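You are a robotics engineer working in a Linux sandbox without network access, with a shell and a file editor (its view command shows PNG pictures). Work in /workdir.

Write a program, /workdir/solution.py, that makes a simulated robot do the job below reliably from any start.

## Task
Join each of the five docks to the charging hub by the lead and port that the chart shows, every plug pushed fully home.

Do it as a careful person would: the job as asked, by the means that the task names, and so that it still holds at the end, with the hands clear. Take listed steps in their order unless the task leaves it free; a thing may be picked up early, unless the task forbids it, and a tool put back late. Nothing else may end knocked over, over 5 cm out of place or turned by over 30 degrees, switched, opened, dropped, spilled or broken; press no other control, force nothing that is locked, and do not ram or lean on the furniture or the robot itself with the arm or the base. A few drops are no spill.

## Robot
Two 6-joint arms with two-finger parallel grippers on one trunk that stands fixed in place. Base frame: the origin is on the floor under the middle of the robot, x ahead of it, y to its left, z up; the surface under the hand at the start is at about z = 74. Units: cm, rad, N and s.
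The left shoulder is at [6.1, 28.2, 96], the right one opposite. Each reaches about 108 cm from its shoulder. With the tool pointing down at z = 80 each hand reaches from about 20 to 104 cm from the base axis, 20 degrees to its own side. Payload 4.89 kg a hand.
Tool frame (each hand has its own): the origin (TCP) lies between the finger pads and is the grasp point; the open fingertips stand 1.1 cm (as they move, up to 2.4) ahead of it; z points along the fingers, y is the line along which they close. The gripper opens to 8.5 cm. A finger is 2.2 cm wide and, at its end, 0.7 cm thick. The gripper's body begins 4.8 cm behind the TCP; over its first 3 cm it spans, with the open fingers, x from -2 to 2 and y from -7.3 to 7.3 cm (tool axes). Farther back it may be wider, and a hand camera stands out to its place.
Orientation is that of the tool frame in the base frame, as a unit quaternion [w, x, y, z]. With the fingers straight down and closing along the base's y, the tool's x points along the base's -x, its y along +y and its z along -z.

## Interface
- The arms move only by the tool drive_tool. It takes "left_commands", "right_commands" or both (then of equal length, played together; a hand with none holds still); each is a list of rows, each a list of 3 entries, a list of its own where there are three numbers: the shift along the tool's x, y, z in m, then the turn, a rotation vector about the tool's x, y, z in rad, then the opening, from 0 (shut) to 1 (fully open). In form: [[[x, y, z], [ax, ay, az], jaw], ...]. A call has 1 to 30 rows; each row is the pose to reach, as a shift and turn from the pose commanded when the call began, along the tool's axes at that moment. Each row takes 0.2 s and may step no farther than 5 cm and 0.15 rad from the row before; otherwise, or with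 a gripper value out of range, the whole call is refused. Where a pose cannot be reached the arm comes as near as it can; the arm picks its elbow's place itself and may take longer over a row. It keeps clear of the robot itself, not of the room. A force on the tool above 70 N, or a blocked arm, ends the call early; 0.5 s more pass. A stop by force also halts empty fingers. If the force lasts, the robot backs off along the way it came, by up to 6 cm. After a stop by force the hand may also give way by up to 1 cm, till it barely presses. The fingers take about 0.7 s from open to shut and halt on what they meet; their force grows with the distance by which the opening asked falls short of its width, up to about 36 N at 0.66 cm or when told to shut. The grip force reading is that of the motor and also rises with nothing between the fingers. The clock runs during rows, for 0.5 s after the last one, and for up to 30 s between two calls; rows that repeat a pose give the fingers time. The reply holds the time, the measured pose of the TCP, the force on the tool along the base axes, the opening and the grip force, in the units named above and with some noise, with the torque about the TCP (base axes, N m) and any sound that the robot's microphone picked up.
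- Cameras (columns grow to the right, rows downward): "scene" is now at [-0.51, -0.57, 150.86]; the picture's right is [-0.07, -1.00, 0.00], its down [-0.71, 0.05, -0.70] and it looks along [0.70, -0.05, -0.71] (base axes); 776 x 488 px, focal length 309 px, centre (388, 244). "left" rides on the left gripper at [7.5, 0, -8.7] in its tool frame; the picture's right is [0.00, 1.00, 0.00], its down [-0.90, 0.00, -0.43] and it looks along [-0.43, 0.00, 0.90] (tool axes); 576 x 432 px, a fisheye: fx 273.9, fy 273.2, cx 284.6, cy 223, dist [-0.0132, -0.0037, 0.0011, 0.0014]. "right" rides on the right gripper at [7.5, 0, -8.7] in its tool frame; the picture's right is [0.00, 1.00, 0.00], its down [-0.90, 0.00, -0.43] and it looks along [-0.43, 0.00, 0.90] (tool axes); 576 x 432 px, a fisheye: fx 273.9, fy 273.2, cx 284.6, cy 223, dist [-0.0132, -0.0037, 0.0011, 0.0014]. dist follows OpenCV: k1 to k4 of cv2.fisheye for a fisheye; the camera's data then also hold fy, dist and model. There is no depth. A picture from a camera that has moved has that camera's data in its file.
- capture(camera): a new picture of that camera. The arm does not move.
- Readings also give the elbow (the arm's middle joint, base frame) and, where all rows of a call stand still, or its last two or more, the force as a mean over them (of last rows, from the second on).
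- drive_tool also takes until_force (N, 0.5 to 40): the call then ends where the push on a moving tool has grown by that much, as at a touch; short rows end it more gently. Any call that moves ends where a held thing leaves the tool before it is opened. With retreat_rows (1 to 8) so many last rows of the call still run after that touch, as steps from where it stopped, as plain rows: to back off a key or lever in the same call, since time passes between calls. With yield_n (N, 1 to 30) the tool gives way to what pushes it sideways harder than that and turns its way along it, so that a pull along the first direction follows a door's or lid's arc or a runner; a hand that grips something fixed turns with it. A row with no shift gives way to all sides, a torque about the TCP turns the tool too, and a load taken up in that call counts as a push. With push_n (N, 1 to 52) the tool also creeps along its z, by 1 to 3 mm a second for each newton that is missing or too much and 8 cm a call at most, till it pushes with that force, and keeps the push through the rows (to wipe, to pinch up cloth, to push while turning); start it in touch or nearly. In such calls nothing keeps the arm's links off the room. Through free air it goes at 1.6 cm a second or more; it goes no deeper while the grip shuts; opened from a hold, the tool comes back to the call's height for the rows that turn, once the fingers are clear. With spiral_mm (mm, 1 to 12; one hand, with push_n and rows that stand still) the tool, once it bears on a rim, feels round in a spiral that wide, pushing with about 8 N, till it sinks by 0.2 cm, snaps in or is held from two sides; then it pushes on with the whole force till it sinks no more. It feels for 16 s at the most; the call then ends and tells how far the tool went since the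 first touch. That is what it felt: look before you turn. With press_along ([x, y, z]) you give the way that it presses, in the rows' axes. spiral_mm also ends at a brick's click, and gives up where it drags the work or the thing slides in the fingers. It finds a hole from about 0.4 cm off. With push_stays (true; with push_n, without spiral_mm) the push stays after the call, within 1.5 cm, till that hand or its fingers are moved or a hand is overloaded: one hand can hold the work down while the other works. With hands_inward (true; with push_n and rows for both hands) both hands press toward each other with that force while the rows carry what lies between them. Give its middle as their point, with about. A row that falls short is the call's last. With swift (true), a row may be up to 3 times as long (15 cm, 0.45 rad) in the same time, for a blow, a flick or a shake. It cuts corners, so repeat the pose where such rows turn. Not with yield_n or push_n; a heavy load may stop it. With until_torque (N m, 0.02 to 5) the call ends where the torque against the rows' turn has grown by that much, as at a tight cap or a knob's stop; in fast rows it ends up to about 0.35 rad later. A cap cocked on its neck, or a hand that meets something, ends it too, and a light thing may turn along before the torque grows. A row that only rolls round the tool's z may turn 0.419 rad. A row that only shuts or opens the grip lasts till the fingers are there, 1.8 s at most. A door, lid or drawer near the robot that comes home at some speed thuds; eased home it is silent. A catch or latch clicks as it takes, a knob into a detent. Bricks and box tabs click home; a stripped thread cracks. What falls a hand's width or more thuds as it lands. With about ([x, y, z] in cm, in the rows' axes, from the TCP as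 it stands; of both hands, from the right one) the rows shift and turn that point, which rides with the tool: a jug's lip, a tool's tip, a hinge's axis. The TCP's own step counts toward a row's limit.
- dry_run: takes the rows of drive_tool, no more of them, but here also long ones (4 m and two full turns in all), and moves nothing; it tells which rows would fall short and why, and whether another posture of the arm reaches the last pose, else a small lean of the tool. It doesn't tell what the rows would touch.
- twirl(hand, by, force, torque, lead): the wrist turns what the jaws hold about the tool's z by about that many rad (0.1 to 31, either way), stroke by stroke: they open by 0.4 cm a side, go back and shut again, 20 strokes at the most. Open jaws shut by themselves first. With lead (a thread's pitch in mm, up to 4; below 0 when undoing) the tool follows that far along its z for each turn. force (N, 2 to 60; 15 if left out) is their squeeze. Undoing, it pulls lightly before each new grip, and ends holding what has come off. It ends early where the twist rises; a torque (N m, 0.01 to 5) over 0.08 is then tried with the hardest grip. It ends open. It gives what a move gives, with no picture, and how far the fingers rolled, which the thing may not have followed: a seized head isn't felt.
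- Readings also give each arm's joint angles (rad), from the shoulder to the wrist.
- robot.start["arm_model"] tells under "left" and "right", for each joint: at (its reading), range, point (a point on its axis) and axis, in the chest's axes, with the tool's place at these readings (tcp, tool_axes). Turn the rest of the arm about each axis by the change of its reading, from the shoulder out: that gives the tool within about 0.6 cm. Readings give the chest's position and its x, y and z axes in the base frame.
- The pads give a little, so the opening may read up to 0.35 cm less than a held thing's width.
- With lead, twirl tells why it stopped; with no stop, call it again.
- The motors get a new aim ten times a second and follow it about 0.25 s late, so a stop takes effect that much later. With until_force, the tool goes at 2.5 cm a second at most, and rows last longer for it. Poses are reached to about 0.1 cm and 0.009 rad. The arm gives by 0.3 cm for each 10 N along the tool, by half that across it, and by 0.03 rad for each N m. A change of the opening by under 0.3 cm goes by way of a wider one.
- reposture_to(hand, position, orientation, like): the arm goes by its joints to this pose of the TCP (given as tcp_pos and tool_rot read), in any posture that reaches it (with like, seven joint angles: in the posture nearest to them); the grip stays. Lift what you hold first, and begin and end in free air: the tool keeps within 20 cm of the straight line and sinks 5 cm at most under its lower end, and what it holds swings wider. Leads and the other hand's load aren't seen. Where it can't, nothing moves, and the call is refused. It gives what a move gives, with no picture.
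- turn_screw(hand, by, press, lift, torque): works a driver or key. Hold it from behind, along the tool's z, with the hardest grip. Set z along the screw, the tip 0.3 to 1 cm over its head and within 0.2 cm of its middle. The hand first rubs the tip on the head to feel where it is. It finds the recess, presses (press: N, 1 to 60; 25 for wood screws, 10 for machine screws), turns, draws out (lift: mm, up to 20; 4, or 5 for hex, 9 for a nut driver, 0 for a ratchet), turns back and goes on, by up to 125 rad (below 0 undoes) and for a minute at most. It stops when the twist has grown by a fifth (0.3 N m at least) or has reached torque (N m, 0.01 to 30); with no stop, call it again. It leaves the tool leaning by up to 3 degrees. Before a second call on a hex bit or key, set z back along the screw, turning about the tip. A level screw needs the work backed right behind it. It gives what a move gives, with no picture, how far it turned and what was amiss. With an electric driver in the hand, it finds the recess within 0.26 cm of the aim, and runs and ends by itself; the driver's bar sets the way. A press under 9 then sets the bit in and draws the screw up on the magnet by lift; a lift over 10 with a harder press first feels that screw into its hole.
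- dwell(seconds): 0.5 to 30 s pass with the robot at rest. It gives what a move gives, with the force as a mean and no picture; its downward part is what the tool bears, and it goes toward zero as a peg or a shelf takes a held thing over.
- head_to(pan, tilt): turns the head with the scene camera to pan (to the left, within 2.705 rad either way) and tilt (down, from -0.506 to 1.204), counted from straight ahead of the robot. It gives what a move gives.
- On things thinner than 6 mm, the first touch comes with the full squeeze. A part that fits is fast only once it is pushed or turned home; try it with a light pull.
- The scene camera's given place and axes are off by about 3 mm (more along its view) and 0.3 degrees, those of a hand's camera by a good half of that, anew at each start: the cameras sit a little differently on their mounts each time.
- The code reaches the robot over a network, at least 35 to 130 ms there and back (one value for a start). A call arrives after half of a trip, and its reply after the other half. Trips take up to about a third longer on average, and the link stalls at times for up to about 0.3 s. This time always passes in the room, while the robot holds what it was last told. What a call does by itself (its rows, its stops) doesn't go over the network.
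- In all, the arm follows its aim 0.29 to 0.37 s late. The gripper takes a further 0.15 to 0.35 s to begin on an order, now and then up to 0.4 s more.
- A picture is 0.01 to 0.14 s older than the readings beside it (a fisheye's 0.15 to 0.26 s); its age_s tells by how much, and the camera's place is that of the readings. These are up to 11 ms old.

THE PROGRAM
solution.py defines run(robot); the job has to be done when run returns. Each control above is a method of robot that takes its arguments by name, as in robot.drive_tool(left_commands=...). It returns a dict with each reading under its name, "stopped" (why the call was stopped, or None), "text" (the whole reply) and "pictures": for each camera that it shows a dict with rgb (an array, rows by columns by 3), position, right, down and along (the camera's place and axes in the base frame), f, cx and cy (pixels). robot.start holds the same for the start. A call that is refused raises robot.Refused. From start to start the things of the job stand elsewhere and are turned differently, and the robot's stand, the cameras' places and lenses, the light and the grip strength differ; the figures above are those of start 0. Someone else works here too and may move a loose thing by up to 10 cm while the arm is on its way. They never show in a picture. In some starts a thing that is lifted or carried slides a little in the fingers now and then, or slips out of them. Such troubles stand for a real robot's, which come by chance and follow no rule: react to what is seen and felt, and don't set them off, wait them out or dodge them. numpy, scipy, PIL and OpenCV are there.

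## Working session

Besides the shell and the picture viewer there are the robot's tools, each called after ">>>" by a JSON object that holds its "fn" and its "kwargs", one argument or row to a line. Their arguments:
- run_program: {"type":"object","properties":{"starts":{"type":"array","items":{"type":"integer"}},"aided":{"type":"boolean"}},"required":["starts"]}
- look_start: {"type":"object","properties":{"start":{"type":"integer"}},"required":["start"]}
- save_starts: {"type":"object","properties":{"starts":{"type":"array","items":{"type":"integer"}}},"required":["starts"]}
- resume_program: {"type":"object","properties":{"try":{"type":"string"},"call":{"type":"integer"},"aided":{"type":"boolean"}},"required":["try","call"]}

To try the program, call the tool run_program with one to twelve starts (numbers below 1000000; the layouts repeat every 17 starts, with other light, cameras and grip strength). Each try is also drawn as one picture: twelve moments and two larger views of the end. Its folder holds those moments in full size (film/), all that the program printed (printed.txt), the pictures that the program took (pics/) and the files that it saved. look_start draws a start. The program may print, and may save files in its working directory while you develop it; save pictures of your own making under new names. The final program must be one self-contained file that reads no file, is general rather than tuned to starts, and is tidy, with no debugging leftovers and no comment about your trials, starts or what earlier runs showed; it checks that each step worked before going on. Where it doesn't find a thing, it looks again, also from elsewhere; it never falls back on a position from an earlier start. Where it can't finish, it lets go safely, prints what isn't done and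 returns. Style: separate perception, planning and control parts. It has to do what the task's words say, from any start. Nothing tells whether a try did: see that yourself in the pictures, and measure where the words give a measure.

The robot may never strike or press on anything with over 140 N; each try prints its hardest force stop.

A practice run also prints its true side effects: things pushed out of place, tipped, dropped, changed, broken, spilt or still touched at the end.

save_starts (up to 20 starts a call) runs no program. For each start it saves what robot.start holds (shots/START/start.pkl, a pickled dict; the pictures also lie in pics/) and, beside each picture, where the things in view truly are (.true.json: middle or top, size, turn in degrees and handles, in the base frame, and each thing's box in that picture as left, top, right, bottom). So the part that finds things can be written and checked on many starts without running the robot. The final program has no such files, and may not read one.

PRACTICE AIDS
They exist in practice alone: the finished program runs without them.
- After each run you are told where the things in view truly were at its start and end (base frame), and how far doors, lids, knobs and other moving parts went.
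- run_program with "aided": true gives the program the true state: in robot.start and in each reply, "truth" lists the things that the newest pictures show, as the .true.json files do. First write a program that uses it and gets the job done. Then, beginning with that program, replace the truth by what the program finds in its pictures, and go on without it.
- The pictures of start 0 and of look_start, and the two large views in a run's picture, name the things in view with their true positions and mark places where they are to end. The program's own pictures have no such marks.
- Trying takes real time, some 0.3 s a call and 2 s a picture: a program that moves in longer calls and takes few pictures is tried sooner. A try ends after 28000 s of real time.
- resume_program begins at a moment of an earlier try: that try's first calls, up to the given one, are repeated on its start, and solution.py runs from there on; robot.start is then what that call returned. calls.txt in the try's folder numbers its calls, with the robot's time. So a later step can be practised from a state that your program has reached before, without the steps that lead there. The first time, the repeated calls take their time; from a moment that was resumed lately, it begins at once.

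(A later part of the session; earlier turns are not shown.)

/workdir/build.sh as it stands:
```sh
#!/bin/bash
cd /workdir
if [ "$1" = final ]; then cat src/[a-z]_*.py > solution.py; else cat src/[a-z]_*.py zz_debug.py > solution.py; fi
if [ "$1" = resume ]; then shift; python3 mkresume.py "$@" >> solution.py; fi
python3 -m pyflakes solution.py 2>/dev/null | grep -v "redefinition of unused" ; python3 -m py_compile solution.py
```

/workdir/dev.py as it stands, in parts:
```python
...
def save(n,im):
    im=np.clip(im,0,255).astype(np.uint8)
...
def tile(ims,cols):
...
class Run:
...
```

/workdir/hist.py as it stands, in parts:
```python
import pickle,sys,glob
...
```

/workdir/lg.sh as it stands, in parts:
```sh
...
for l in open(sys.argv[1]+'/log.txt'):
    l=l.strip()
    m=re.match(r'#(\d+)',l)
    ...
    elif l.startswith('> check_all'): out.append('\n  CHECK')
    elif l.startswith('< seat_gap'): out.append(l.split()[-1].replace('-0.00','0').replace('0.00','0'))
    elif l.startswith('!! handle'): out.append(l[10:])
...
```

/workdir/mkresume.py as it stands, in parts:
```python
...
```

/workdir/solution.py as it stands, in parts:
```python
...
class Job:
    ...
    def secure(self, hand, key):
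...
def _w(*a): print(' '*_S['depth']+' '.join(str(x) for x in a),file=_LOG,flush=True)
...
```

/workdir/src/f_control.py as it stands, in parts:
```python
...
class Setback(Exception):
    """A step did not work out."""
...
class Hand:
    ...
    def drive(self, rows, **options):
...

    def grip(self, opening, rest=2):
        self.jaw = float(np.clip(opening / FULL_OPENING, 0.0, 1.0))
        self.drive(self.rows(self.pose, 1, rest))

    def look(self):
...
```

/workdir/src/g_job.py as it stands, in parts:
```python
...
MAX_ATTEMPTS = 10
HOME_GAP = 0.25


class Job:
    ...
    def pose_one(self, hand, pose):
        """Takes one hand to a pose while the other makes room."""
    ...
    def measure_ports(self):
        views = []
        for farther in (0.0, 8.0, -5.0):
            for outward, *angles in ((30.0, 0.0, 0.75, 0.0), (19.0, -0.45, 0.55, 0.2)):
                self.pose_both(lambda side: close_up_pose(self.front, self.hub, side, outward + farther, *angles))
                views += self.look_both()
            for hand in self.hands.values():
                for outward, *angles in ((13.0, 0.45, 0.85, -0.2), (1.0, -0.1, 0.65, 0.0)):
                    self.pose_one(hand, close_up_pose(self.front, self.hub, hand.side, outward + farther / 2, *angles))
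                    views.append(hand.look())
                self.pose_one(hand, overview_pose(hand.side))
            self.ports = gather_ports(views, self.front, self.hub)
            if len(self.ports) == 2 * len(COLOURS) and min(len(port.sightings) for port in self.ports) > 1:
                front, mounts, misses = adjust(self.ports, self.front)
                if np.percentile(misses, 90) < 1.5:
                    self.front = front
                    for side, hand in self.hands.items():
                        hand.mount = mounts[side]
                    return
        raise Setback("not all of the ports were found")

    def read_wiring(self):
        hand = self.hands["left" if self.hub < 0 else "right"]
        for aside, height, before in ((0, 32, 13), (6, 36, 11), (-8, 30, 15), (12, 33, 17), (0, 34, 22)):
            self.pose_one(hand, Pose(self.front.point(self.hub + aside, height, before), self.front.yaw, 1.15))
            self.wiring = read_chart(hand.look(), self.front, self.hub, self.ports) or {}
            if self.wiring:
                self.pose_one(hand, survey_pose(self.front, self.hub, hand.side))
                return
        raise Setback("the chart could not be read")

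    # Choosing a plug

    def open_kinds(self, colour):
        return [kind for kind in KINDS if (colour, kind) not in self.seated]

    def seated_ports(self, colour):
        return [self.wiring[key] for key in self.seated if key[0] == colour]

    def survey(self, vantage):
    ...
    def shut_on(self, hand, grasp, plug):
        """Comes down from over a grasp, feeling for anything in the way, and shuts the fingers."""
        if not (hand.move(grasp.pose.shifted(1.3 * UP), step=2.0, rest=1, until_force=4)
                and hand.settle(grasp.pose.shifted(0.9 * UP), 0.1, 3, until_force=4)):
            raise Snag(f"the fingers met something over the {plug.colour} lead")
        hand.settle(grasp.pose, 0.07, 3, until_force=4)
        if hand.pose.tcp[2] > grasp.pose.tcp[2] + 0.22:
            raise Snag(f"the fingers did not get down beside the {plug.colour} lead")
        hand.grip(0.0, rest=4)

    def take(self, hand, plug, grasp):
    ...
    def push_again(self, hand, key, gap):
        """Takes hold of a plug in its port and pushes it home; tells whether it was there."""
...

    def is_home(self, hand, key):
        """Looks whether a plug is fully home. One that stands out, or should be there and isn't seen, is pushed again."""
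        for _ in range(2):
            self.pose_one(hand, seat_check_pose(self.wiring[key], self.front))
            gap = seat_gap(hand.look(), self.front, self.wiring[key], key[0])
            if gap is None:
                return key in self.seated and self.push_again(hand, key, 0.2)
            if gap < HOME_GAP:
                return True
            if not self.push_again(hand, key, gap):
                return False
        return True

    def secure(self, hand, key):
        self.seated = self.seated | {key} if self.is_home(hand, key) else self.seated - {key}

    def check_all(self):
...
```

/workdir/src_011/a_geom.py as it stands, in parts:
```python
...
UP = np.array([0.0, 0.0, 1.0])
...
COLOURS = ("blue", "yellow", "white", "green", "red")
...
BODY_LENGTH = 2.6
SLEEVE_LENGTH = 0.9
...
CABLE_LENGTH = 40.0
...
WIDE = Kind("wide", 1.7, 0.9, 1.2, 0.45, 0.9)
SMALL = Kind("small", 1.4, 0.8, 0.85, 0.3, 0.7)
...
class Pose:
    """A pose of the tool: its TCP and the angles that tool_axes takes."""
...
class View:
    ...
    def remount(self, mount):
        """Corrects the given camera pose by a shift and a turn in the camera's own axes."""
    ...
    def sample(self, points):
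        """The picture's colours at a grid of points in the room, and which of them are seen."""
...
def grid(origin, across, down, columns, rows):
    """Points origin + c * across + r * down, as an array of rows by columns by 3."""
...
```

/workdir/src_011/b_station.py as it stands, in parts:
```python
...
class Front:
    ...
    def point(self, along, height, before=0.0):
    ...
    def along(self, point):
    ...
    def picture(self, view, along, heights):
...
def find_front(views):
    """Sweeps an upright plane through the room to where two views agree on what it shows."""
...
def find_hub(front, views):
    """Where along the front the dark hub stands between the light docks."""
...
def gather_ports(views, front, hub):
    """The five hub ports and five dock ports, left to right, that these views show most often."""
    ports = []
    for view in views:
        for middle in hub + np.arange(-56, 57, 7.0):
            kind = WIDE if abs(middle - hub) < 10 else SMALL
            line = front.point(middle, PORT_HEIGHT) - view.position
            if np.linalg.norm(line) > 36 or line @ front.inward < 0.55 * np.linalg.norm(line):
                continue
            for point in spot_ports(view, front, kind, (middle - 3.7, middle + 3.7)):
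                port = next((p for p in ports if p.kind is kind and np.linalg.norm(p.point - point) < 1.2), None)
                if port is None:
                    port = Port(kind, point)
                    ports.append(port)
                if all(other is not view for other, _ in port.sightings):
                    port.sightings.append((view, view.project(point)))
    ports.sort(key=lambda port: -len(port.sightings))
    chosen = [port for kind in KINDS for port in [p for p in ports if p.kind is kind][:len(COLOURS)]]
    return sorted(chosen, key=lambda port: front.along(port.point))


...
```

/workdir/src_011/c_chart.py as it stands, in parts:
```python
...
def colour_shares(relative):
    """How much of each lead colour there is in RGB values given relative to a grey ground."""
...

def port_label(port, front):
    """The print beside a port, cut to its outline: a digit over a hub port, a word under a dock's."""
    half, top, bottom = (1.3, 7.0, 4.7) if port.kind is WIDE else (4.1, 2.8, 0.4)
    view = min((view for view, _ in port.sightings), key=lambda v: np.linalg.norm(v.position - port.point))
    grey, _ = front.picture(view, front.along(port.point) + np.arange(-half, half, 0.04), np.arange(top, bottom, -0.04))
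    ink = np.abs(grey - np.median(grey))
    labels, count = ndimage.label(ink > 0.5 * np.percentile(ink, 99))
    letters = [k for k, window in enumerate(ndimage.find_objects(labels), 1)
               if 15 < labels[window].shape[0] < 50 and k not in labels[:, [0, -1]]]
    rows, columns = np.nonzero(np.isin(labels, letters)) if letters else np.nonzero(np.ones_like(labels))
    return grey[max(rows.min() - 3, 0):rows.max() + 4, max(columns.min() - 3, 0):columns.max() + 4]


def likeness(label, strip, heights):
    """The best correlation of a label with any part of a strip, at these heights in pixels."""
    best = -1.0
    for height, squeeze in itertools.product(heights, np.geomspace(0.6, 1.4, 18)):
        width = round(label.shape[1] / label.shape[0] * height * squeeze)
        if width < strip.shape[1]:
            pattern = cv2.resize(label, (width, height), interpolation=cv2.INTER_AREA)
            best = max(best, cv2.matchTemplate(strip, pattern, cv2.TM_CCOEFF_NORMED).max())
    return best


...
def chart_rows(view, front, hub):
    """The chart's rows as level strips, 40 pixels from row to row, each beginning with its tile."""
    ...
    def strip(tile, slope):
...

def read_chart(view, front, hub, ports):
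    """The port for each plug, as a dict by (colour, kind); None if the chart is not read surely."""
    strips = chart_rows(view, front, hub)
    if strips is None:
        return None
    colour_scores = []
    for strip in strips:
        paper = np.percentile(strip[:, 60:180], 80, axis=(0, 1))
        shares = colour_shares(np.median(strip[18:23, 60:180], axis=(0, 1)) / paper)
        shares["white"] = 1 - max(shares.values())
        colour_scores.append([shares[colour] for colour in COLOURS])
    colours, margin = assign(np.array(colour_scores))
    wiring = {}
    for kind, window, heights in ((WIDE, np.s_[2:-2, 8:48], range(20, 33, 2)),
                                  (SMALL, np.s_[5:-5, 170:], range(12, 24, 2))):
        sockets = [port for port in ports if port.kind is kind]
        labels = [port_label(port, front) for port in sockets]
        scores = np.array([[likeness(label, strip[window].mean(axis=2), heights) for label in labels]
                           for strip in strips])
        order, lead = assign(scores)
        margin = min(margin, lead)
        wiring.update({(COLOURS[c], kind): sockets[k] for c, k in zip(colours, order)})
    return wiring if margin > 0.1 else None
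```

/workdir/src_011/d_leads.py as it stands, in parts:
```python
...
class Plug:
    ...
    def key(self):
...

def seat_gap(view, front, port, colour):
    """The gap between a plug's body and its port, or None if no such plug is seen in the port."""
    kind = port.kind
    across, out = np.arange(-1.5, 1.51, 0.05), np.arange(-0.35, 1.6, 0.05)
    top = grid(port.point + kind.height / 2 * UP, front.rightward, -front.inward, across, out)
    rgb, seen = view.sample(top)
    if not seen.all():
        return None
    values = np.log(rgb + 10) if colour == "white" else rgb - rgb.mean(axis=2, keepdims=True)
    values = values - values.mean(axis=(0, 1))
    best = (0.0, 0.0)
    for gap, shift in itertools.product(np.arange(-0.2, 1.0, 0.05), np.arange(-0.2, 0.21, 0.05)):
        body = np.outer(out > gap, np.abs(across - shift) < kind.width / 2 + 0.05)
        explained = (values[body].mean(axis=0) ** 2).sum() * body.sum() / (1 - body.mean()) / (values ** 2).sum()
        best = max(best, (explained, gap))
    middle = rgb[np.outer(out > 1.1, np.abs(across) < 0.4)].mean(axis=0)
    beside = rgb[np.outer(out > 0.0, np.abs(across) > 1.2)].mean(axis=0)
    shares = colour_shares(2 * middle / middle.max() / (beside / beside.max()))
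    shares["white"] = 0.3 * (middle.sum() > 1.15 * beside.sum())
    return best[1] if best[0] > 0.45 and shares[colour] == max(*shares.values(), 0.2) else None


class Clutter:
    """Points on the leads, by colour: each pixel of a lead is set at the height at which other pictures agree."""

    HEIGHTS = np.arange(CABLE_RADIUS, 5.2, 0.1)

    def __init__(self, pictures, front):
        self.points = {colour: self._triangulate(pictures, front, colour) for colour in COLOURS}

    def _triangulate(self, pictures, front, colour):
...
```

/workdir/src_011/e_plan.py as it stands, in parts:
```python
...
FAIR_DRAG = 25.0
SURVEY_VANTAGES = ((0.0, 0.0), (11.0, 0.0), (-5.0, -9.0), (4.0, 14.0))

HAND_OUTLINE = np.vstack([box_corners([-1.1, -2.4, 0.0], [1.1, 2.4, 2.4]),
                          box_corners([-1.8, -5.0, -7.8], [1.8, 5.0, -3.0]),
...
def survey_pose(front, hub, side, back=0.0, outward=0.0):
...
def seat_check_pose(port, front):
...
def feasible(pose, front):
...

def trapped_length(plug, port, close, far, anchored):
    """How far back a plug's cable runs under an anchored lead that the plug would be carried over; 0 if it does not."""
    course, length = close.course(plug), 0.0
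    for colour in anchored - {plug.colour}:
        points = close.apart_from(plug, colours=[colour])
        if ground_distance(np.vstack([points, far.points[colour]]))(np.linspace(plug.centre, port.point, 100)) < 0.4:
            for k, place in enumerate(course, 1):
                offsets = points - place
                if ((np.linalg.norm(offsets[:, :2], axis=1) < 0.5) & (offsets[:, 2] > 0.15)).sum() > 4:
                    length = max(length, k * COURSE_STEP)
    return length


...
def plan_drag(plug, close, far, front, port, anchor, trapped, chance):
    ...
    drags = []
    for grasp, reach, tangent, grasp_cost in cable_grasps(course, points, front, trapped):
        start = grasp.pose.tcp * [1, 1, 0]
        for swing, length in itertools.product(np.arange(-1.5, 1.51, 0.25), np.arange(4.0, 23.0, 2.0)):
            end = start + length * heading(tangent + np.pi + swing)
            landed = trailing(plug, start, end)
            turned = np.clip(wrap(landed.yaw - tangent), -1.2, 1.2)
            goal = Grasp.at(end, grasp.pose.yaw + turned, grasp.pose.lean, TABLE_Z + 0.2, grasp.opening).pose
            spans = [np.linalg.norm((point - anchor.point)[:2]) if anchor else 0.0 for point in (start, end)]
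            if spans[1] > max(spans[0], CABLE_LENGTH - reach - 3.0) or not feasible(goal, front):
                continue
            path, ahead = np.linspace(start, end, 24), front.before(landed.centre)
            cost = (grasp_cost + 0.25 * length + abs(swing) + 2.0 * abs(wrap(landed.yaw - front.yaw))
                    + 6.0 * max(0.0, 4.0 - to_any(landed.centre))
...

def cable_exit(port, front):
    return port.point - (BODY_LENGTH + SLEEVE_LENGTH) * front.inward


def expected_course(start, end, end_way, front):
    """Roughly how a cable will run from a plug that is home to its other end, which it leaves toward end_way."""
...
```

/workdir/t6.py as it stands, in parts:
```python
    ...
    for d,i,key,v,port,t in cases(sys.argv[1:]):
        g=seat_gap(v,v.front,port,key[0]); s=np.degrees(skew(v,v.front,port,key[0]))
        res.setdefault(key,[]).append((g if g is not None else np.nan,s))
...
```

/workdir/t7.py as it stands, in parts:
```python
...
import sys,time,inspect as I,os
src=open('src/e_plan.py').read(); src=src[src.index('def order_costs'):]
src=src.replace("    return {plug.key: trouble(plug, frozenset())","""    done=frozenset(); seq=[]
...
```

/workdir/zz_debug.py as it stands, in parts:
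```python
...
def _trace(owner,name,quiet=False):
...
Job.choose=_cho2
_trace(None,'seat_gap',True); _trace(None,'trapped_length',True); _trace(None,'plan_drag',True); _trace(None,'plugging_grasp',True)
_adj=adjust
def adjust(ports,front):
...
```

```bash
cd /workdir && python3 - <<'E'
def sub(p,old,new):
    s=open(p).read(); assert s.count(old)==1,(p,old,s.count(old)); open(p,'w').write(s.replace(old,new))
def between(p,a,b,new):
    s=open(p).read(); i=s.index(a); j=s.index(b,i) if b else len(s); open(p,'w').write(s[:i]+new+s[j:])
# ports
sub('src/b_station.py','''    ports.sort(key=lambda port: -len(port.sightings))
''','''    ports = sorted((port for port in ports if len(port.sightings) > 1), key=lambda port: -len(port.sightings))
''')
s=open('src/b_station.py').read()
s+='''

def locate_ports(views, front, hub):
    """All ten ports, with the front and the cameras' mounts that go with them; None if these views fall short."""
    for _ in range(3):
        ports = gather_ports(views, front, hub)
        if len(ports) < 4:
            return None
        rough = front
        front, mounts, misses = adjust(ports, rough)
        moved = max(abs(rough.before(port.point)) for port in ports)
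        if len(ports) == 2 * len(COLOURS) and moved < 0.15:
            return (ports, front, mounts) if np.percentile(misses, 90) < 1.5 else None
    return None
'''
open('src/b_station.py','w').write(s)
between('src/g_job.py','            self.ports = gather_ports(views, self.front, self.hub)','        raise Setback("not all of the ports','''            located = locate_ports(views, self.front, self.hub)
            if located:
                self.ports, self.front, mounts = located
                for side, hand in self.hands.items():
                    hand.mount = mounts[side]
                return
''')
# chart
between('src/c_chart.py','def port_label','def likeness','''def port_label(port, front):
    """The print beside a port, cut to its outline: a light digit over a hub port, a dark word under a dock's."""
    half, top, bottom, sign = (1.3, 7.0, 4.7, 1) if port.kind is WIDE else (4.1, 2.8, 0.4, -1)
    view = min((view for view, _ in port.sightings), key=lambda v: np.linalg.norm(v.position - port.point))
    grey, _ = front.picture(view, front.along(port.point) + np.arange(-half, half, 0.04), np.arange(top, bottom, -0.04))
    ink = ndimage.white_tophat(sign * grey, 21)
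    labels, _ = ndimage.label(ink > 0.55 * np.percentile(ink, 99))
    letters = [k for k, window in enumerate(ndimage.find_objects(labels), 1)
               if 15 < labels[window].shape[0] < 50 and k not in labels[:, [0, -1]]]
    rows, columns = np.nonzero(np.isin(labels, letters)) if letters else np.nonzero(np.ones_like(labels))
    return sign * ink[max(rows.min() - 3, 0):rows.max() + 4, max(columns.min() - 3, 0):columns.max() + 4]


''')
between('src/c_chart.py','def read_chart',None,'''def row_scores(strip, labels):
    """How well a row of the chart matches each lead's colour, each hub port's digit and each dock's word."""
    paper = np.percentile(strip[:, 60:180], 80, axis=(0, 1))
    shares = colour_shares(np.median(strip[18:23, 60:180], axis=(0, 1)) / paper)
    shares["white"] = 1 - max(shares.values())
    grey = strip.mean(axis=2)
    return ([shares[colour] for colour in COLOURS],
            [likeness(label, grey[2:-2, 8:48], range(20, 33, 2)) for label in labels[WIDE]],
            [likeness(label, grey[5:-5, 170:], range(12, 24, 2)) for label in labels[SMALL]])


def read_chart(views, front, hub, ports):
    """The port for each plug, as a dict by (colour, kind); empty if the chart is not read surely."""
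    sockets = {kind: [port for port in ports if port.kind is kind] for kind in KINDS}
    labels = {kind: [port_label(port, front) for port in sockets[kind]] for kind in KINDS}
    charts = filter(None, (chart_rows(view, front, hub) for view in views))
    scores = np.array([[row_scores(strip, labels) for strip in strips] for strips in charts])
    if not len(scores):
        return {}
    (colours, *orders), margins = zip(*map(assign, scores.max(axis=0).transpose(1, 0, 2)))
    if min(margins) < 0.15:
        return {}
    return {(COLOURS[colour], kind): sockets[kind][k]
            for kind, order in zip(KINDS, orders) for colour, k in zip(colours, order)}
''')
between('src/g_job.py','    def read_wiring','    # Choosing a plug','''    def read_wiring(self):
        hand, views = self.hands["left" if self.hub < 0 else "right"], []
        for aside, height, before in CHART_VANTAGES:
            self.pose_one(hand, Pose(self.front.point(self.hub + aside, height, before), self.front.yaw, 1.15))
            views.append(hand.look())
            self.wiring = read_chart(views, self.front, self.hub, self.ports)
            if self.wiring:
                self.pose_one(hand, survey_pose(self.front, self.hub, hand.side))
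                return
        raise Setback("the chart could not be read")

''')
sub('src/e_plan.py','''(4.0, 14.0))
''','''(4.0, 14.0))
CHART_VANTAGES = ((0, 32, 13), (-6, 37, 8), (6, 38, 9), (-10, 30, 14), (12, 33, 17))
''')
# drag slack
sub('src/e_plan.py','''            spans = [np.linalg.norm((point - anchor.point)[:2]) if anchor else 0.0 for point in (start, end)]
            if spans[1] > max(spans[0], CABLE_LENGTH - reach - 3.0) or not feasible(goal, front):
''','''            taut = anchor and np.linalg.norm((end - cable_exit(anchor, front))[:2]) > CABLE_LENGTH - reach - 5.0
            if taut or not feasible(goal, front):
''')
s=open('src/e_plan.py').read()
blk='''def cable_exit(port, front):
    return port.point - (BODY_LENGTH + SLEEVE_LENGTH) * front.inward


'''
s=s.replace(blk,'').replace('def trapped_length(',blk+'def trapped_length(')
open('src/e_plan.py','w').write(s)
# skew
between('src/d_leads.py','def seat_gap','class Clutter','''def seat_picture(view, front, port, colour, across, out):
    """The level of a seated plug's top as a picture: its colours, values that bring out the plug, and if it is seen."""
    rgb, seen = view.sample(grid(port.point + port.kind.height / 2 * UP, front.rightward, -front.inward, across, out))
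    values = np.log(rgb + 10) if colour == "white" else rgb - rgb.mean(axis=2, keepdims=True)
    return rgb, values - values.mean(axis=(0, 1)), seen.all()


def seat_gap(view, front, port, colour):
    """The gap between a plug's body and its port, or None if no such plug is seen in the port."""
    across, out = np.arange(-1.5, 1.51, 0.05), np.arange(-0.35, 1.6, 0.05)
    rgb, values, seen = seat_picture(view, front, port, colour, across, out)
    if not seen:
        return None
    best = (0.0, 0.0)
    for gap, shift in itertools.product(np.arange(-0.2, 1.0, 0.05), np.arange(-0.2, 0.21, 0.05)):
        body = np.outer(out > gap, np.abs(across - shift) < port.kind.width / 2 + 0.05)
        explained = (values[body].mean(axis=0) ** 2).sum() * body.sum() / (1 - body.mean()) / (values ** 2).sum()
        best = max(best, (explained, gap))
    middle = rgb[np.outer(out > 1.1, np.abs(across) < 0.4)].mean(axis=0)
    beside = rgb[np.outer(out > 0.0, np.abs(across) > 1.2)].mean(axis=0)
    shares = colour_shares(2 * middle / middle.max() / (beside / beside.max()))
    shares["white"] = 0.3 * (middle.sum() > 1.15 * beside.sum())
    return best[1] if best[0] > 0.45 and shares[colour] == max(*shares.values(), 0.2) else None


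def seat_skew(view, front, port, colour):
    """The angle by which the sides of a plug in a port run askew."""
    step = 0.02
    across, out = np.arange(-1.6, 1.61, step), np.arange(0.45, 2.4, 0.05)
    _, values, _ = seat_picture(view, front, port, colour, across, out)
    edges = np.linalg.norm(ndimage.gaussian_filter1d(values, 2, axis=1, order=1), axis=2)
    edges /= edges.max(axis=1, keepdims=True) + 1e-6

    def sharpness(skew):
        profile = np.mean([np.interp(across + skew * (y - out.mean()), across, row) for y, row in zip(out, edges)], 0)
        return sum(profile[np.abs(across - side * port.kind.width / 2) < 0.35].max() for side in (1, -1))

    return max(np.arange(-0.15, 0.151, 0.005), key=sharpness)


''')
sub('src/g_job.py','HOME_GAP = 0.25\n','HOME_GAP = 0.25\nHOME_SKEW = 0.05\n')
between('src/g_job.py','    def is_home','    def secure','''    def is_home(self, hand, key):
        """Looks whether a plug is fully home. One that stands out, sits askew or is hidden is pushed again."""
        port = self.wiring[key]
        for _ in range(2):
            self.pose_one(hand, seat_check_pose(port, self.front))
            view = hand.look()
            gap = seat_gap(view, self.front, port, key[0])
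            if gap is None:
                return key in self.seated and self.push_again(hand, key, 0.2)
            if gap < HOME_GAP and abs(seat_skew(view, self.front, port, key[0])) < HOME_SKEW:
                return True
            if not self.push_again(hand, key, gap):
                return False
        return True

''')
sub('src/g_job.py','''            hand.grip(0.0, rest=4)
            there = abs''','''            hand.grip(0.0, rest=6, yield_n=2)
            there = abs''')
sub('src/f_control.py','''    def grip(self, opening, rest=2):''','''    def grip(self, opening, rest=2, **options):''')
sub('src/f_control.py','''        self.drive(self.rows(self.pose, 1, rest))''','''        self.drive(self.rows(self.pose, 1, rest), **options)''')
sub('zz_debug.py',"_trace(None,'seat_gap',True);","_trace(None,'seat_gap',True); _trace(None,'seat_skew',True);")
E
cat > t9.py <<'E'
import sys,time
from dev import *
import dev
oa=dev.assign; M=[]
def a2(s):
    o=oa(s); M.append((''.join(map(str,o[0])),round(float(o[1]),2))); return o
dev.assign=a2; ims=[]
for d in sys.argv[1:]:
  for d in sorted(glob.glob('/workdir/runs/'+d)):
    r=Run(d.split('/')[-1]); t=time.process_time()
    V=[r.view(i).remount(np.zeros(6)) for i in range(len(r.V)) if r.V[i]['tag'] in('find_station','measure_ports')]
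    f0=find_front(V[:2]); hub=find_hub(f0,V[:2])
    loc=locate_ports(V[2:10],f0,hub)
    if not loc: print(d,'NO PORTS'); continue
    ports,front,m=loc; M.clear()
    P=np.array([p.point for p in ports]); hy=round(P[4,1]/5)*5
    err=P-np.array([[round(P[4,0]/5)*5,hy+o,78] for o in (28,17.5,7.2,3.6,0,-3.6,-7.2,-17.5,-27.5,-37.5)])
    C=[r.view(i) for i in range(len(r.V)) if r.V[i]['tag']=='read_wiring'][:1]
    for v in C: v.remount(m[v.side])
    w=read_chart(C,front,hub,ports)
    print(d.split('/')[-1],f'{f0.distance:.2f} {f0.yaw:.3f}','err',np.abs(err).max(0).round(2),'min sight',min(len(p.sightings) for p in ports),bool(w),M,round(time.process_time()-t,1))
    ims.append(np.hstack([np.pad(255*(l-l.min())/np.ptp(l),((0,60-l.shape[0]),(0,4))) for l in (port_label(p,front) for p in ports)]))
save('v/a.png',tile(ims,1))
E
python3 t9.py '010_start[14]' '011_*' '013_*'; sed -i 's/s=np.degrees(skew(v/s=np.degrees(seat_skew(v/' t6.py;  python3 t6.py 011_start6 013_start9 | head -3
```

```text
010_start1 75.25 0.010 err [0.09 0.07 0.02] min sight 2 True [('01234', 1.64), ('01234', 0.43), ('10243', 0.37)] 4.3
010_start4 80.20 -0.000 err [0.11 0.04 0.02] min sight 2 True [('01234', 1.61), ('01234', 0.44), ('10243', 0.42)] 4.0
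011_start15 80.35 -0.000 err [0.07 0.02 0.02] min sight 2 True [('01234', 1.51), ('01234', 0.4), ('10243', 0.75)] 4.2
011_start2 85.15 -0.000 err [0.07 0.02 0.03] min sight 2 True [('01234', 1.59), ('01234', 0.42), ('10243', 0.33)] 4.1
011_start5 79.75 0.010 err [0.13 0.07 0.01] min sight 2 True [('01234', 1.56), ('01234', 0.44), ('10243', 0.61)] 4.5
011_start6 79.75 -0.015 err [0.13 0.12 0.05] min sight 2 True [('01234', 1.58), ('01234', 0.47), ('10243', 0.69)] 4.2
013_start0 85.15 -0.005 err [0.07 0.03 0.02] min sight 2 True [('01234', 1.64), ('01234', 0.44), ('10243', 0.36)] 4.1
013_start10 79.90 -0.000 err [0.03 0.03 0.02] min sight 2 True [('01234', 1.62), ('01234', 0.37), ('10243', 0.39)] 3.2
013_start3 84.70 0.005 err [0.1  0.01 0.02] min sight 2 True [('01234', 1.6), ('01234', 0.43), ('10243', 0.36)] 4.9
013_start7 80.35 -0.010 err [0.11 0.02 0.01] min sight 2 False [] 3.2
013_start8 85.30 0.015 err [0.07 0.03 0.02] min sight 2 True [('01234', 1.61), ('01234', 0.41), ('10243', 0.63)] 4.4
013_start9 74.95 -0.000 err [0.06 0.03 0.04] min sight 2 True [('01234', 1.58), ('01234', 0.44), ('10243', 0.43)] 3.3
011_start6 114 ('yellow', 'small') 0.1499999999999999 2.3 (-88.0, 90)
013_start9 129 ('red', 'small') 0.1499999999999999 4.6 (-85.0, 89)
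('blue', 'wide') 4 gap -0.0 0.05 skew 0.0 0.0
```

```bash
cd /workdir && ./build.sh && cat >> solution.py <<'E'
_wk=Job.work
def _wk2(self):
    _wk(self); _w('PUSHTEST')
    for key,port in sorted(self.wiring.items(),key=lambda item:self.front.along(item[1].point)):
        hand=self.hands["left" if port.point[1]>0 else "right"]
        self.pose_one(hand,seat_check_pose(port,self.front))
        self.push_again(hand,key,0.05); self.secure(hand,key)
Job.work=_wk2
E
sed -i "s/    elif l.startswith('< seat_gap')/    elif l.startswith('< seat_skew') and abs(float(l.split()[-1]))>0.035: out.append('SKEW'+l.split()[-1])\n    elif l.startswith('< seat_gap')/" lg.sh
```

```text
(no output)
```

>>> {"fn": "run_program", "kwargs": {
  "starts": [7,10,11,12,13,14,16,26],
  "aided": true
}}

```text
start 7: the program ran to its end; ended at 1098 s after 678 calls; force stops 0; side effects: none; picture: runs/014_start7/film.png
truly, at the start (base frame, cm): yellow lead middle [57.8, 17.9, 74.2]; yellow wide plug middle [70.3, 18.8, 74.4], turned -104.0 degrees; yellow small plug middle [68.2, 11.1, 74.4], turned -104.0 degrees; blue lead middle [52.3, 30.6, 74.2]; blue wide plug middle [64.5, 33.4, 74.4], turned -96.0 degrees; blue small plug middle [63.6, 25.5, 74.4], turned -96.0 degrees; white lead middle [51.4, -6.3, 74.2]; white wide plug middle [62.2, -0.1, 74.4], turned -79.0 degrees; white small plug middle [63.7, -8.0, 74.4], turned -79.0 degrees; red lead middle [63.4, 3.3, 74.4]; red wide plug middle [75.8, 3.9, 74.4], turned -107.0 degrees; red small plug middle [73.3, -3.7, 74.4], turned -107.0 degrees; green lead middle [49.3, -17.3, 74.2]; green wide plug middle [61.8, -16.3, 74.4], turned -104.0 degrees; green small plug middle [59.7, -24.0, 74.4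], turned -104.0 degrees
truly, at the end (base frame, cm): yellow lead middle [69.7, 19.8, 77.8]; yellow wide plug middle [78.7, 8.6, 78.0], turned 90.0 degrees; yellow small plug middle [78.6, 33.0, 78.0], turned -90.0 degrees; blue lead middle [68.4, 18.1, 76.2]; blue wide plug middle [78.7, 12.2, 78.0], turned -90.0 degrees; blue small plug middle [78.6, 22.5, 78.0], turned -90.0 degrees; white lead middle [68.0, -2.7, 76.0]; white wide plug middle [78.7, 5.0, 78.0], turned -90.0 degrees; white small plug middle [78.6, -12.5, 78.0], turned -90.0 degrees; red lead middle [67.9, -12.7, 76.0]; red wide plug middle [78.7, -2.2, 78.0], turned -90.0 degrees; red small plug middle [78.6, -22.5, 78.0], turned -90.0 degrees; green lead middle [71.4, -15.5, 77.2]; green wide plug middle [78.7, 1.4, 78.0], turned -90.0 degrees; green small plug middle [78.6, -32.5, 78.0], turned -90.0 degrees
seated 10 calls 678 t 1097.8 cpu 51

start 10: the program ran to its end; ended at 950 s after 572 calls; force stops 0; side effects: none; picture: runs/014_start10/film.png
truly, at the start (base frame, cm): yellow lead middle [58.3, 18.5, 74.2]; yellow wide plug middle [69.3, 24.5, 74.4], turned -80.0 degrees; yellow small plug middle [70.5, 16.6, 74.4], turned -80.0 degrees; blue lead middle [58.5, 31.5, 74.2]; blue wide plug middle [68.0, 39.6, 74.4], turned -68.0 degrees; blue small plug middle [70.8, 32.1, 74.4], turned -68.0 degrees; white lead middle [63.9, 1.3, 74.2]; white wide plug middle [75.6, 5.6, 74.4], turned -89.0 degrees; white small plug middle [75.7, -2.4, 74.4], turned -89.0 degrees; red lead middle [57.1, 4.2, 74.3]; red wide plug middle [69.4, 6.9, 74.4], turned -96.0 degrees; red small plug middle [68.1, -1.0, 74.4], turned -96.0 degrees; green lead middle [48.7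, -19.7, 74.2]; green wide plug middle [61.2, -19.4, 74.4], turned -107.0 degrees; green small plug middle [58.7, -27.0, 74.4], turned -107.0 degrees
truly, at the end (base frame, cm): yellow lead middle [71.2, 23.8, 77.0]; yellow wide plug middle [78.7, 13.6, 78.0], turned -90.0 degrees; yellow small plug middle [78.6, 38.0, 78.0], turned -90.0 degrees; blue lead middle [67.2, 22.5, 77.0]; blue wide plug middle [78.7, 17.2, 78.0], turned -90.0 degrees; blue small plug middle [78.6, 27.5, 78.0], turned 90.0 degrees; white lead middle [67.6, 1.3, 75.9]; white wide plug middle [78.7, 10.0, 78.0], turned -90.0 degrees; white small plug middle [78.6, -7.5, 78.0], turned -90.0 degrees; red lead middle [68.0, -7.5, 75.9]; red wide plug middle [78.7, 2.8, 78.0], turned -90.0 degrees; red small plug middle [78.6, -17.5, 78.0], turned -90.0 degrees; green lead middle [71.4, -10.5, 77.1]; green wide plug middle [78.7, 6.4, 78.0], turned -90.0 degrees; green small plug middle [78.6, -27.5, 78.0], turned -90.0 degrees
seated 10 calls 572 t 949.9 cpu 42

start 11: the program ran to its end; ended at 869 s after 545 calls; force stops 0; side effects: none; picture: runs/014_start11/film.png
truly, at the start (base frame, cm): yellow lead middle [50.6, 13.6, 74.3]; yellow wide plug middle [63.3, 17.7, 74.4], turned -86.0 degrees; yellow small plug middle [61.5, 10.0, 74.4], turned -87.0 degrees; blue lead middle [58.0, 31.2, 74.2]; blue wide plug middle [70.0, 34.8, 74.4], turned -92.0 degrees; blue small plug middle [69.5, 26.8, 74.4], turned -92.0 degrees; white lead middle [51.8, -17.6, 74.2]; white wide plug middle [61.8, -10.1, 74.4], turned -72.0 degrees; white small plug middle [64.2, -17.7, 74.4], turned -72.0 degrees; red lead middle [57.6, 10.5, 74.2]; red wide plug middle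 [70.5, 12.0, 74.4], turned -101.0 degrees; red small plug middle [67.8, 4.2, 74.4], turned -98.0 degrees; green lead middle [52.0, -30.6, 74.2]; green wide plug middle [64.0, -27.0, 74.4], turned -92.0 degrees; green small plug middle [63.6, -34.9, 74.4], turned -92.0 degrees
truly, at the end (base frame, cm): yellow lead middle [64.6, 20.5, 77.4]; yellow wide plug middle [73.7, 8.6, 78.0], turned -90.0 degrees; yellow small plug middle [73.6, 33.0, 78.0], turned -90.0 degrees; blue lead middle [63.4, 17.4, 75.9]; blue wide plug middle [73.7, 12.2, 78.0], turned -90.0 degrees; blue small plug middle [73.6, 22.5, 78.0], turned -90.0 degrees; white lead middle [62.6, -3.5, 75.9]; white wide plug middle [73.7, 5.0, 78.0], turned -90.0 degrees; white small plug middle [73.6, -12.5, 78.0], turned -90.0 degrees; red lead middle [63.2, -13.1, 75.9]; red wide plug middle [73.7, -2.2, 78.0], turned -90.0 degrees; red small plug middle [73.6, -22.5, 78.0], turned -90.0 degrees; green lead middle [66.4, -15.5, 77.2]; green wide plug middle [73.7, 1.4, 78.0], turned -90.0 degrees; green small plug middle [73.6, -32.5, 78.0], turned -90.0 degrees
seated 10 calls 545 t 868.5 cpu 42

start 12: the program ran to its end; ended at 1018 s after 602 calls; force stops 0; side effects: none; picture: runs/014_start12/film.png
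truly, at the start (base frame, cm): yellow lead middle [63.2, 12.3, 74.3]; yellow wide plug middle [75.5, 14.2, 74.4], turned -99.0 degrees; yellow small plug middle [74.1, 6.5, 74.4], turned -101.0 degrees; blue lead middle [65.0, 21.1, 74.3]; blue wide plug middle [76.9, 26.8, 74.4], turned -80.0 degrees; blue small plug middle [76.1, 19.6, 74.4], turned -73.0 degrees; white lead middle [60.6, -15.1, 74.2]; white wide plug middle [73.0, -16.0, 74.4], turned -113.0 degrees; white small plug middle [69.8, -23.4, 74.4], turned -113.0 degrees; red lead middle [67.2, -9.1, 74.2]; red wide plug middle [77.3, -5.8, 74.4], turned -72.0 degrees; red small plug middle [79.7, -13.4, 74.4], turned -72.0 degrees; green lead middle [67.6, -40.8, 74.2]; green wide plug middle [76.8, -32.4, 74.4], turned -66.0 degrees; green small plug middle [79.9, -39.8, 74.4], turned -66.0 degrees
truly, at the end (base frame, cm): yellow lead middle [75.5, 15.7, 76.8]; yellow wide plug middle [83.7, 3.6, 78.0], turned -90.0 degrees; yellow small plug middle [83.6, 28.0, 78.0], turned -90.0 degrees; blue lead middle [73.5, 11.7, 76.1]; blue wide plug middle [83.7, 7.2, 78.0], turned -90.0 degrees; blue small plug middle [83.6, 17.5, 78.0], turned -90.0 degrees; white lead middle [72.6, -8.9, 76.0]; white wide plug middle [83.7, 0.0, 78.0], turned -90.0 degrees; white small plug middle [83.6, -17.5, 78.0], turned -90.0 degrees; red lead middle [73.3, -15.5, 76.1]; red wide plug middle [83.7, -7.2, 78.0], turned -90.0 degrees; red small plug middle [83.6, -27.5, 78.0], turned -90.0 degrees; green lead middle [76.4, -20.5, 77.1]; green wide plug middle [83.7, -3.6, 78.0], turned -90.0 degrees; green small plug middle [83.6, -37.5, 78.0], turned -90.0 degrees
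seated 10 calls 602 t 1018.2 cpu 48

start 13: the program ran to its end; ended at 954 s after 623 calls; force stops 0; side effects: none; picture: runs/014_start13/film.png
truly, at the start (base frame, cm): yellow lead middle [60.2, 29.9, 74.2]; yellow wide plug middle [72.3, 32.1, 74.4], turned -101.0 degrees; yellow small plug middle [71.3, 24.1, 74.4], turned -99.0 degrees; blue lead middle [51.6, 39.4, 74.3]; blue wide plug middle [64.7, 40.4, 74.4], turned -105.0 degrees; blue small plug middle [60.8, 30.9, 74.5], turned -110.0 degrees; white lead middle [53.0, -1.6, 74.3]; white wide plug middle [59.9, 9.0, 74.5], turned -52.0 degrees; white small plug middle [64.7, 2.3, 74.4], turned -53.0 degrees; red lead middle [62.6, 8.0, 74.2]; red wide plug middle [73.9, 13.4, 74.4], turned -83.0 degrees; red small plug middle [74.8, 5.5, 74.4], turned -83.0 degrees; green lead middle [60.3, -28.6, 74.2]; green wide plug middle [69.2, -19.8, 74.4], turned -64.0 degrees; green small plug middle [72.6, -27.1, 74.4], turned -64.0 degrees; charging chart middle [99.8, 8.7, 92.9], turned -95.0 degrees
truly, at the end (base frame, cm): yellow lead middle [70.8, 30.7, 76.3]; yellow wide plug middle [78.7, 18.6, 78.0], turned -90.0 degrees; yellow small plug middle [78.6, 43.0, 78.0], turned -90.0 degrees; blue lead middle [68.4, 26.9, 76.1]; blue wide plug middle [78.7, 22.2, 78.0], turned -90.0 degrees; blue small plug middle [78.6, 32.5, 78.0], turned -90.0 degrees; white lead middle [57.9, -3.5, 74.3]; white wide plug middle [69.8, -0.7, 74.5], turned -89.0 degrees; white small plug middle [69.0, -2.8, 74.4], turned -67.0 degrees; red lead middle [69.6, -4.8, 76.5]; red wide plug middle [78.7, 7.8, 78.0], turned -90.0 degrees; red small plug middle [78.6, -12.5, 78.0],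 turned -90.0 degrees; green lead middle [71.4, -5.5, 76.8]; green wide plug middle [78.7, 11.4, 78.0], turned -90.0 degrees; green small plug middle [78.6, -22.5, 78.0], turned -90.0 degrees
Not done: the wide plug of the white lead is not home.
Not done: the small plug of the white lead is not home.
seated 8 calls 623 t 954.3 cpu 102

start 14: the program ran to its end; ended at 988 s after 579 calls; force stops 0; side effects: none; picture: runs/014_start14/film.png
truly, at the start (base frame, cm): yellow lead middle [60.4, 13.0, 74.2]; yellow wide plug middle [70.3, 20.6, 74.4], turned -71.0 degrees; yellow small plug middle [72.8, 13.0, 74.4], turned -71.0 degrees; blue lead middle [58.1, 28.0, 74.2]; blue wide plug middle [68.6, 34.7, 74.4], turned -76.0 degrees; blue small plug middle [70.4, 26.8, 74.4], turned -76.0 degrees; white lead middle [55.7, -6.7, 74.3]; white wide plug middle [67.1, -1.3, 74.4], turned -86.0 degrees; white small plug middle [67.8, -9.4, 74.4], turned -82.0 degrees; red lead middle [61.5, 0.5, 74.2]; red wide plug middle [73.0, 5.2, 74.4], turned -85.0 degrees; red small plug middle [73.5, -2.8, 74.4], turned -85.0 degrees; green lead middle [61.7, -34.5, 74.2]; green wide plug middle [71.8, -27.2, 74.4], turned -73.0 degrees; green small plug middle [74.0, -34.8, 74.4], turned -73.0 degrees
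truly, at the end (base frame, cm): yellow lead middle [71.7, 19.3, 77.3]; yellow wide plug middle [78.7, 8.6, 78.0], turned -90.0 degrees; yellow small plug middle [78.6, 33.0, 78.0], turned -90.0 degrees; blue lead middle [68.5, 16.7, 75.9]; blue wide plug middle [78.7, 12.2, 78.0], turned -90.0 degrees; blue small plug middle [78.6, 22.5, 78.0], turned -90.0 degrees; white lead middle [68.1, -6.0, 75.9]; white wide plug middle [78.7, 5.0, 78.0], turned -90.0 degrees; white small plug middle [78.6, -12.5, 78.0], turned -90.0 degrees; red lead middle [68.2, -10.5, 76.0]; red wide plug middle [78.7, -2.2, 78.0], turned -90.0 degrees; red small plug middle [78.6, -22.5, 77.9], turned -90.0 degrees; green lead middle [71.4, -15.5, 77.1]; green wide plug middle [78.7, 1.4, 78.0], turned -90.0 degrees; green small plug middle [78.6, -32.5, 78.0], turned -90.0 degrees
seated 10 calls 579 t 988.3 cpu 42

start 16: the program ran to its end; ended at 846 s after 501 calls; force stops 0; side effects: none; picture: runs/014_start16/film.png
truly, at the start (base frame, cm): yellow lead middle [54.3, 20.6, 74.4]; yellow wide plug middle [66.7, 22.1, 74.4], turned -100.0 degrees; yellow small plug middle [65.0, 14.3, 74.4], turned -99.0 degrees; blue lead middle [53.1, 27.8, 74.2]; blue wide plug middle [62.0, 36.5, 74.4], turned -64.0 degrees; blue small plug middle [65.5, 29.3, 74.4], turned -65.0 degrees; white lead middle [51.4, -2.1, 74.3]; white wide plug middle [62.1, 4.6, 74.4], turned -79.0 degrees; white small plug middle [63.6, -3.2, 74.4], turned -79.0 degrees; red lead middle [59.6, -1.9, 74.2]; red wide plug middle [69.8, 5.6, 74.4], turned -73.0 degrees; red small plug middle [72.0, -2.1, 74.4], turned -73.0 degrees; green lead middle [52.6, -30.7, 74.2]; green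 wide plug middle [63.5, -24.5, 74.4], turned -79.0 degrees; green small plug middle [64.9, -32.4, 74.4], turned -79.0 degrees
truly, at the end (base frame, cm): yellow lead middle [65.9, 25.0, 76.9]; yellow wide plug middle [73.7, 13.6, 78.0], turned -90.0 degrees; yellow small plug middle [73.6, 38.0, 78.0], turned -90.0 degrees; blue lead middle [63.7, 24.2, 76.1]; blue wide plug middle [73.7, 17.2, 78.0], turned -90.0 degrees; blue small plug middle [73.6, 27.5, 78.0], turned -90.0 degrees; white lead middle [62.6, 1.3, 76.0]; white wide plug middle [73.7, 10.0, 78.0], turned -90.0 degrees; white small plug middle [73.6, -7.5, 78.0], turned -90.0 degrees; red lead middle [62.9, -7.5, 75.9]; red wide plug middle [73.7, 2.8, 78.0], turned -90.0 degrees; red small plug middle [73.6, -17.5, 78.0], turned -90.0 degrees; green lead middle [66.4, -10.5, 77.1]; green wide plug middle [73.7, 6.4, 78.0], turned -90.0 degrees; green small plug middle [73.6, -27.5, 78.0], turned -90.0 degrees
seated 10 calls 501 t 846.3 cpu 36

start 26: the program ran to its end; ended at 936 s after 598 calls; force stops 0; side effects: none; picture: runs/014_start26/film.png
truly, at the start (base frame, cm): yellow lead middle [55.8, 17.1, 74.2]; yellow wide plug middle [67.4, 21.8, 74.4], turned -87.0 degrees; yellow small plug middle [67.7, 13.8, 74.4], turned -87.0 degrees; blue lead middle [47.6, 30.7, 74.2]; blue wide plug middle [59.7, 33.8, 74.4], turned -95.0 degrees; blue small plug middle [59.0, 25.8, 74.4], turned -95.0 degrees; white lead middle [49.3, -2.3, 74.2]; white wide plug middle [61.2, -1.5, 74.4], turned -103.0 degrees; white small plug middle [60.1, -9.0, 74.4], turned -103.0 degrees; red lead middle [54.9, -1.8, 74.3]; red wide plug middle [66.4, 3.2, 74.4], turned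 -85.0 degrees; red small plug middle [67.0, -4.8, 74.4], turned -85.0 degrees; green lead middle [58.3, -27.2, 74.2]; green wide plug middle [70.6, -24.8, 74.4], turned -98.0 degrees; green small plug middle [69.4, -32.7, 74.4], turned -98.0 degrees; charging chart middle [95.0, 0.2, 92.9], turned -89.0 degrees
truly, at the end (base frame, cm): yellow lead middle [66.0, 20.6, 76.4]; yellow wide plug middle [73.7, 8.6, 78.0], turned -90.0 degrees; yellow small plug middle [73.6, 33.0, 78.0], turned -90.0 degrees; blue lead middle [63.4, 17.3, 76.0]; blue wide plug middle [73.7, 12.2, 78.0], turned -90.0 degrees; blue small plug middle [73.6, 22.5, 78.0], turned -90.0 degrees; white lead middle [62.6, -3.6, 76.0]; white wide plug middle [73.7, 5.0, 78.0], turned -90.0 degrees; white small plug middle [73.6, -12.4, 78.0], turned -90.0 degrees; red lead middle [63.0, -12.1, 75.8]; red wide plug middle [73.7, -2.2, 78.0], turned -90.0 degrees; red small plug middle [73.6, -22.4, 78.0], turned -90.0 degrees; green lead middle [66.5, -15.3, 77.1]; green wide plug middle [73.7, 1.5, 78.0], turned -90.0 degrees; green small plug middle [73.6, -32.5, 78.0], turned -90.0 degrees
seated 10 calls 598 t 935.5 cpu 43
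```

```bash
cd /workdir; sed -i "s/^    l=l.strip()/    l=l.strip()\n    if l=='PUSHTEST': break/" lg.sh; ./lg.sh '014_*'; python3 hist.py '014_*' | awk '{k=$1" "$6" "$7; if(!(k in s)){s[k]=1; print}}'; for r in runs/014_*; do awk '/PUSHTEST/{f=1} f' $r/log.txt | grep -E "heard|push_again False|is_home False" | cut -c1-160; done
```

```text
== 014_start10 seated 10 calls 572 t 949.9 cpu 42  r:ws r:rs
  #93 L31 l:rw trap12.50 DRAG28  l:rw
  #150 L45 l:ww DRAG6  l:ww l:ys l:bw
  #275 L77 l:yw trap8.00 DRAG26 
  #297 L82 l:bs trap4.50 DRAG8  l:yw l:bs r:gs r:gw
  CHECK 0.10 0.10 0.05 0.05 0 0.10 0.05 0.10 0.10 0.10
== 014_start11 seated 10 calls 545 t 868.5 cpu 42  l:rw
  #59 L22 r:rs DRAG7  r:rs l:bw l:bs
  #181 L54 l:ys trap5.00 DRAG8  l:yw l:ys
  #271 L77 r:ww trap3.00 DRAG6  r:ww r:ws r:gs r:gw
  CHECK 0.15 0.05 0.05 0.10 0.05 0.05 0.05 0.10 0.05 0.10
== 014_start12 seated 10 calls 602 t 1018.2 cpu 48  r:rw
  #57 L22 r:ww DRAG5  r:ww
  #112 L36 r:ws snap 0.30 AGAIN 0.20  r:rs r:gs r:gw l:ys
  #286 L82 l:bw DRAG94 
  #309 L87 l:bw trap1.00 Setback('there is no room to take the blue lead') 
  #321 L92 l:bw trap1.00 Setback('there is no room to take the blue lead') 
  #333 L97 l:bw Setback('there is no room to take the blue lead') 
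  CHECK 0.10 0 0 0 0.20 0.05 0.05 
  #365 L112 l:yw SLID[0.   0.07 0.23]t93@117 snap 0.10 
  #398 L121 l:bs DRAG9  l:bs l:bw
  CHECK 0.15 0.10 0 0.15 0 0 0.05 0.15 0.05 0.05
== 014_start13 seated 8 calls 623 t 954.3 cpu 102  r:rs
  #59 L22 l:rw SLID[ 0.06 -0.05  0.11]t94@27 snap 0.10 
  #91 L31 r:ww Setback('the white plug is not where it was seen') 
  #104 L36 r:ww Setback('the white plug is not where it was seen') 
  #117 L41 r:ww Setback('the white plug is not where it was seen')  r:gw r:gs l:ys l:yw
  #267 L82 l:bs DRAG2  l:bs
  #324 L96 l:bw SLID[0.02 0.02 0.2 ]t93@101 snap 0.15 
  #358 L105 r:ww Setback('the white plug is not where it was seen') 
  #371 L110 r:ww Setback('the white plug is not where it was seen') 
  #384 L115 r:ww Setback('the white plug is not where it was seen') 
  #397 L120 l:ww Setback('the white plug is not where it was seen') 
  CHECK 0.05 0.05 0.10 0.05 0.05 0.05 0.05 0.05 
  #429 L135 r:ww Setback('the white plug is not where it was seen') 
  #445 L142 r:ww Setback('the white plug is not where it was seen') 
  #458 L147 l:ww Setback('the white plug is not where it was seen') 
  CHECK 0.05 0.05 0.10 0.05 0.05 0.10 0.05 0.05 
  CHECK 0.15 0.05 0.15 0.05 0.05 0.10 0.05 0.05
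== 014_start14 seated 10 calls 579 t 988.3 cpu 42 
  #25 L13 r:ws snap 0.30 AGAIN 0.15 
  #70 L23 r:rs Setback('the red plug slipped out of the fingers') 
  #94 L30 r:rs trap10.00 SLID[0.13 0.   0.35]t95@35 snap 0.15  l:rw l:ww r:gs r:gw l:ys l:bw
  #328 L93 l:yw trap3.00 DRAG9  l:bs
  #388 L107 l:yw DRAG7 
  #410 L112 l:yw TIP  l:yw
  CHECK 0.15 0.10 0.05 0.10 0 0.05 0.05 0.15 0.15 0.05
== 014_start16 seated 10 calls 501 t 846.3 cpu 36  l:bs l:bw l:ys
  #129 L40 l:yw trap3.00 DRAG20  l:yw r:rs l:ww r:ws l:rw r:gs r:gw
  CHECK 0.10 0.05 0 0.05 0 0.05 0.05 0.10 0.05 0.05
== 014_start26 seated 10 calls 598 t 935.5 cpu 43  l:yw l:bs l:ys l:bw
  #154 L49 r:ws snap 0.20  r:rs
  #220 L67 l:rw DRAG39  l:ww r:gs
  #311 L90 r:gw trap7.50 DRAG125 
  #334 L95 r:gw trap4.00 DRAG110 
  #356 L100 r:gw trap1.50 DRAG99  r:rw
  #415 L114 r:gw DRAG12  r:gw
  CHECK 0.10 0.05 0.05 0.05 0.05 0.05 0 0.20 0.20 SKEW-0.09 AGAIN 0.10 0.05
== 014_start7 seated 10 calls 678 t 1097.8 cpu 51  r:ws r:rs l:rw
  #128 L40 l:ww DRAG8  r:ww l:ys
  #219 L63 l:yw DRAG3 
  #241 L68 l:yw Snag('the fingers did not shut on the yellow plug alone') 
  #263 L74 l:yw DRAG5 
  #288 L79 r:gw DRAG3 
  CHECK 0.10 -0.05 0 0.10 0.05  r:gw r:gs l:bs
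  #431 L121 l:yw TIP 
  #452 L126 l:bw trap4.00 DRAG8  l:bw
  #510 L140 l:yw DRAG9  l:yw
  CHECK 0.10 0.05 0.05 0 0 0 0.05 0.10 0.05 0.05
014_start11 74 # 267 is_home yellow small plug ((73.6, 33.0, 77.9), -90.0, 92)
014_start12 85 # 308 work yellow small plug ((83.6, 28.0, 77.9), -90.0, 92)
014_start12 118 # 394 is_home yellow wide plug ((83.7, 3.6, 77.9), -90.0, 93)
014_start13 28 # 87 is_home red wide plug ((78.7, 7.8, 77.9), -90.0, 93)
014_start13 102 # 354 is_home blue wide plug ((78.7, 22.2, 77.9), -90.0, 93)
014_start14 36 # 122 is_home red small plug ((78.5, -22.5, 77.8), -90.0, 96)
014_start26 93 # 333 work red small plug ((73.5, -22.5, 77.8), -90.0, 96)
< push_again False
< is_home False
< push_again False
< is_home False
```

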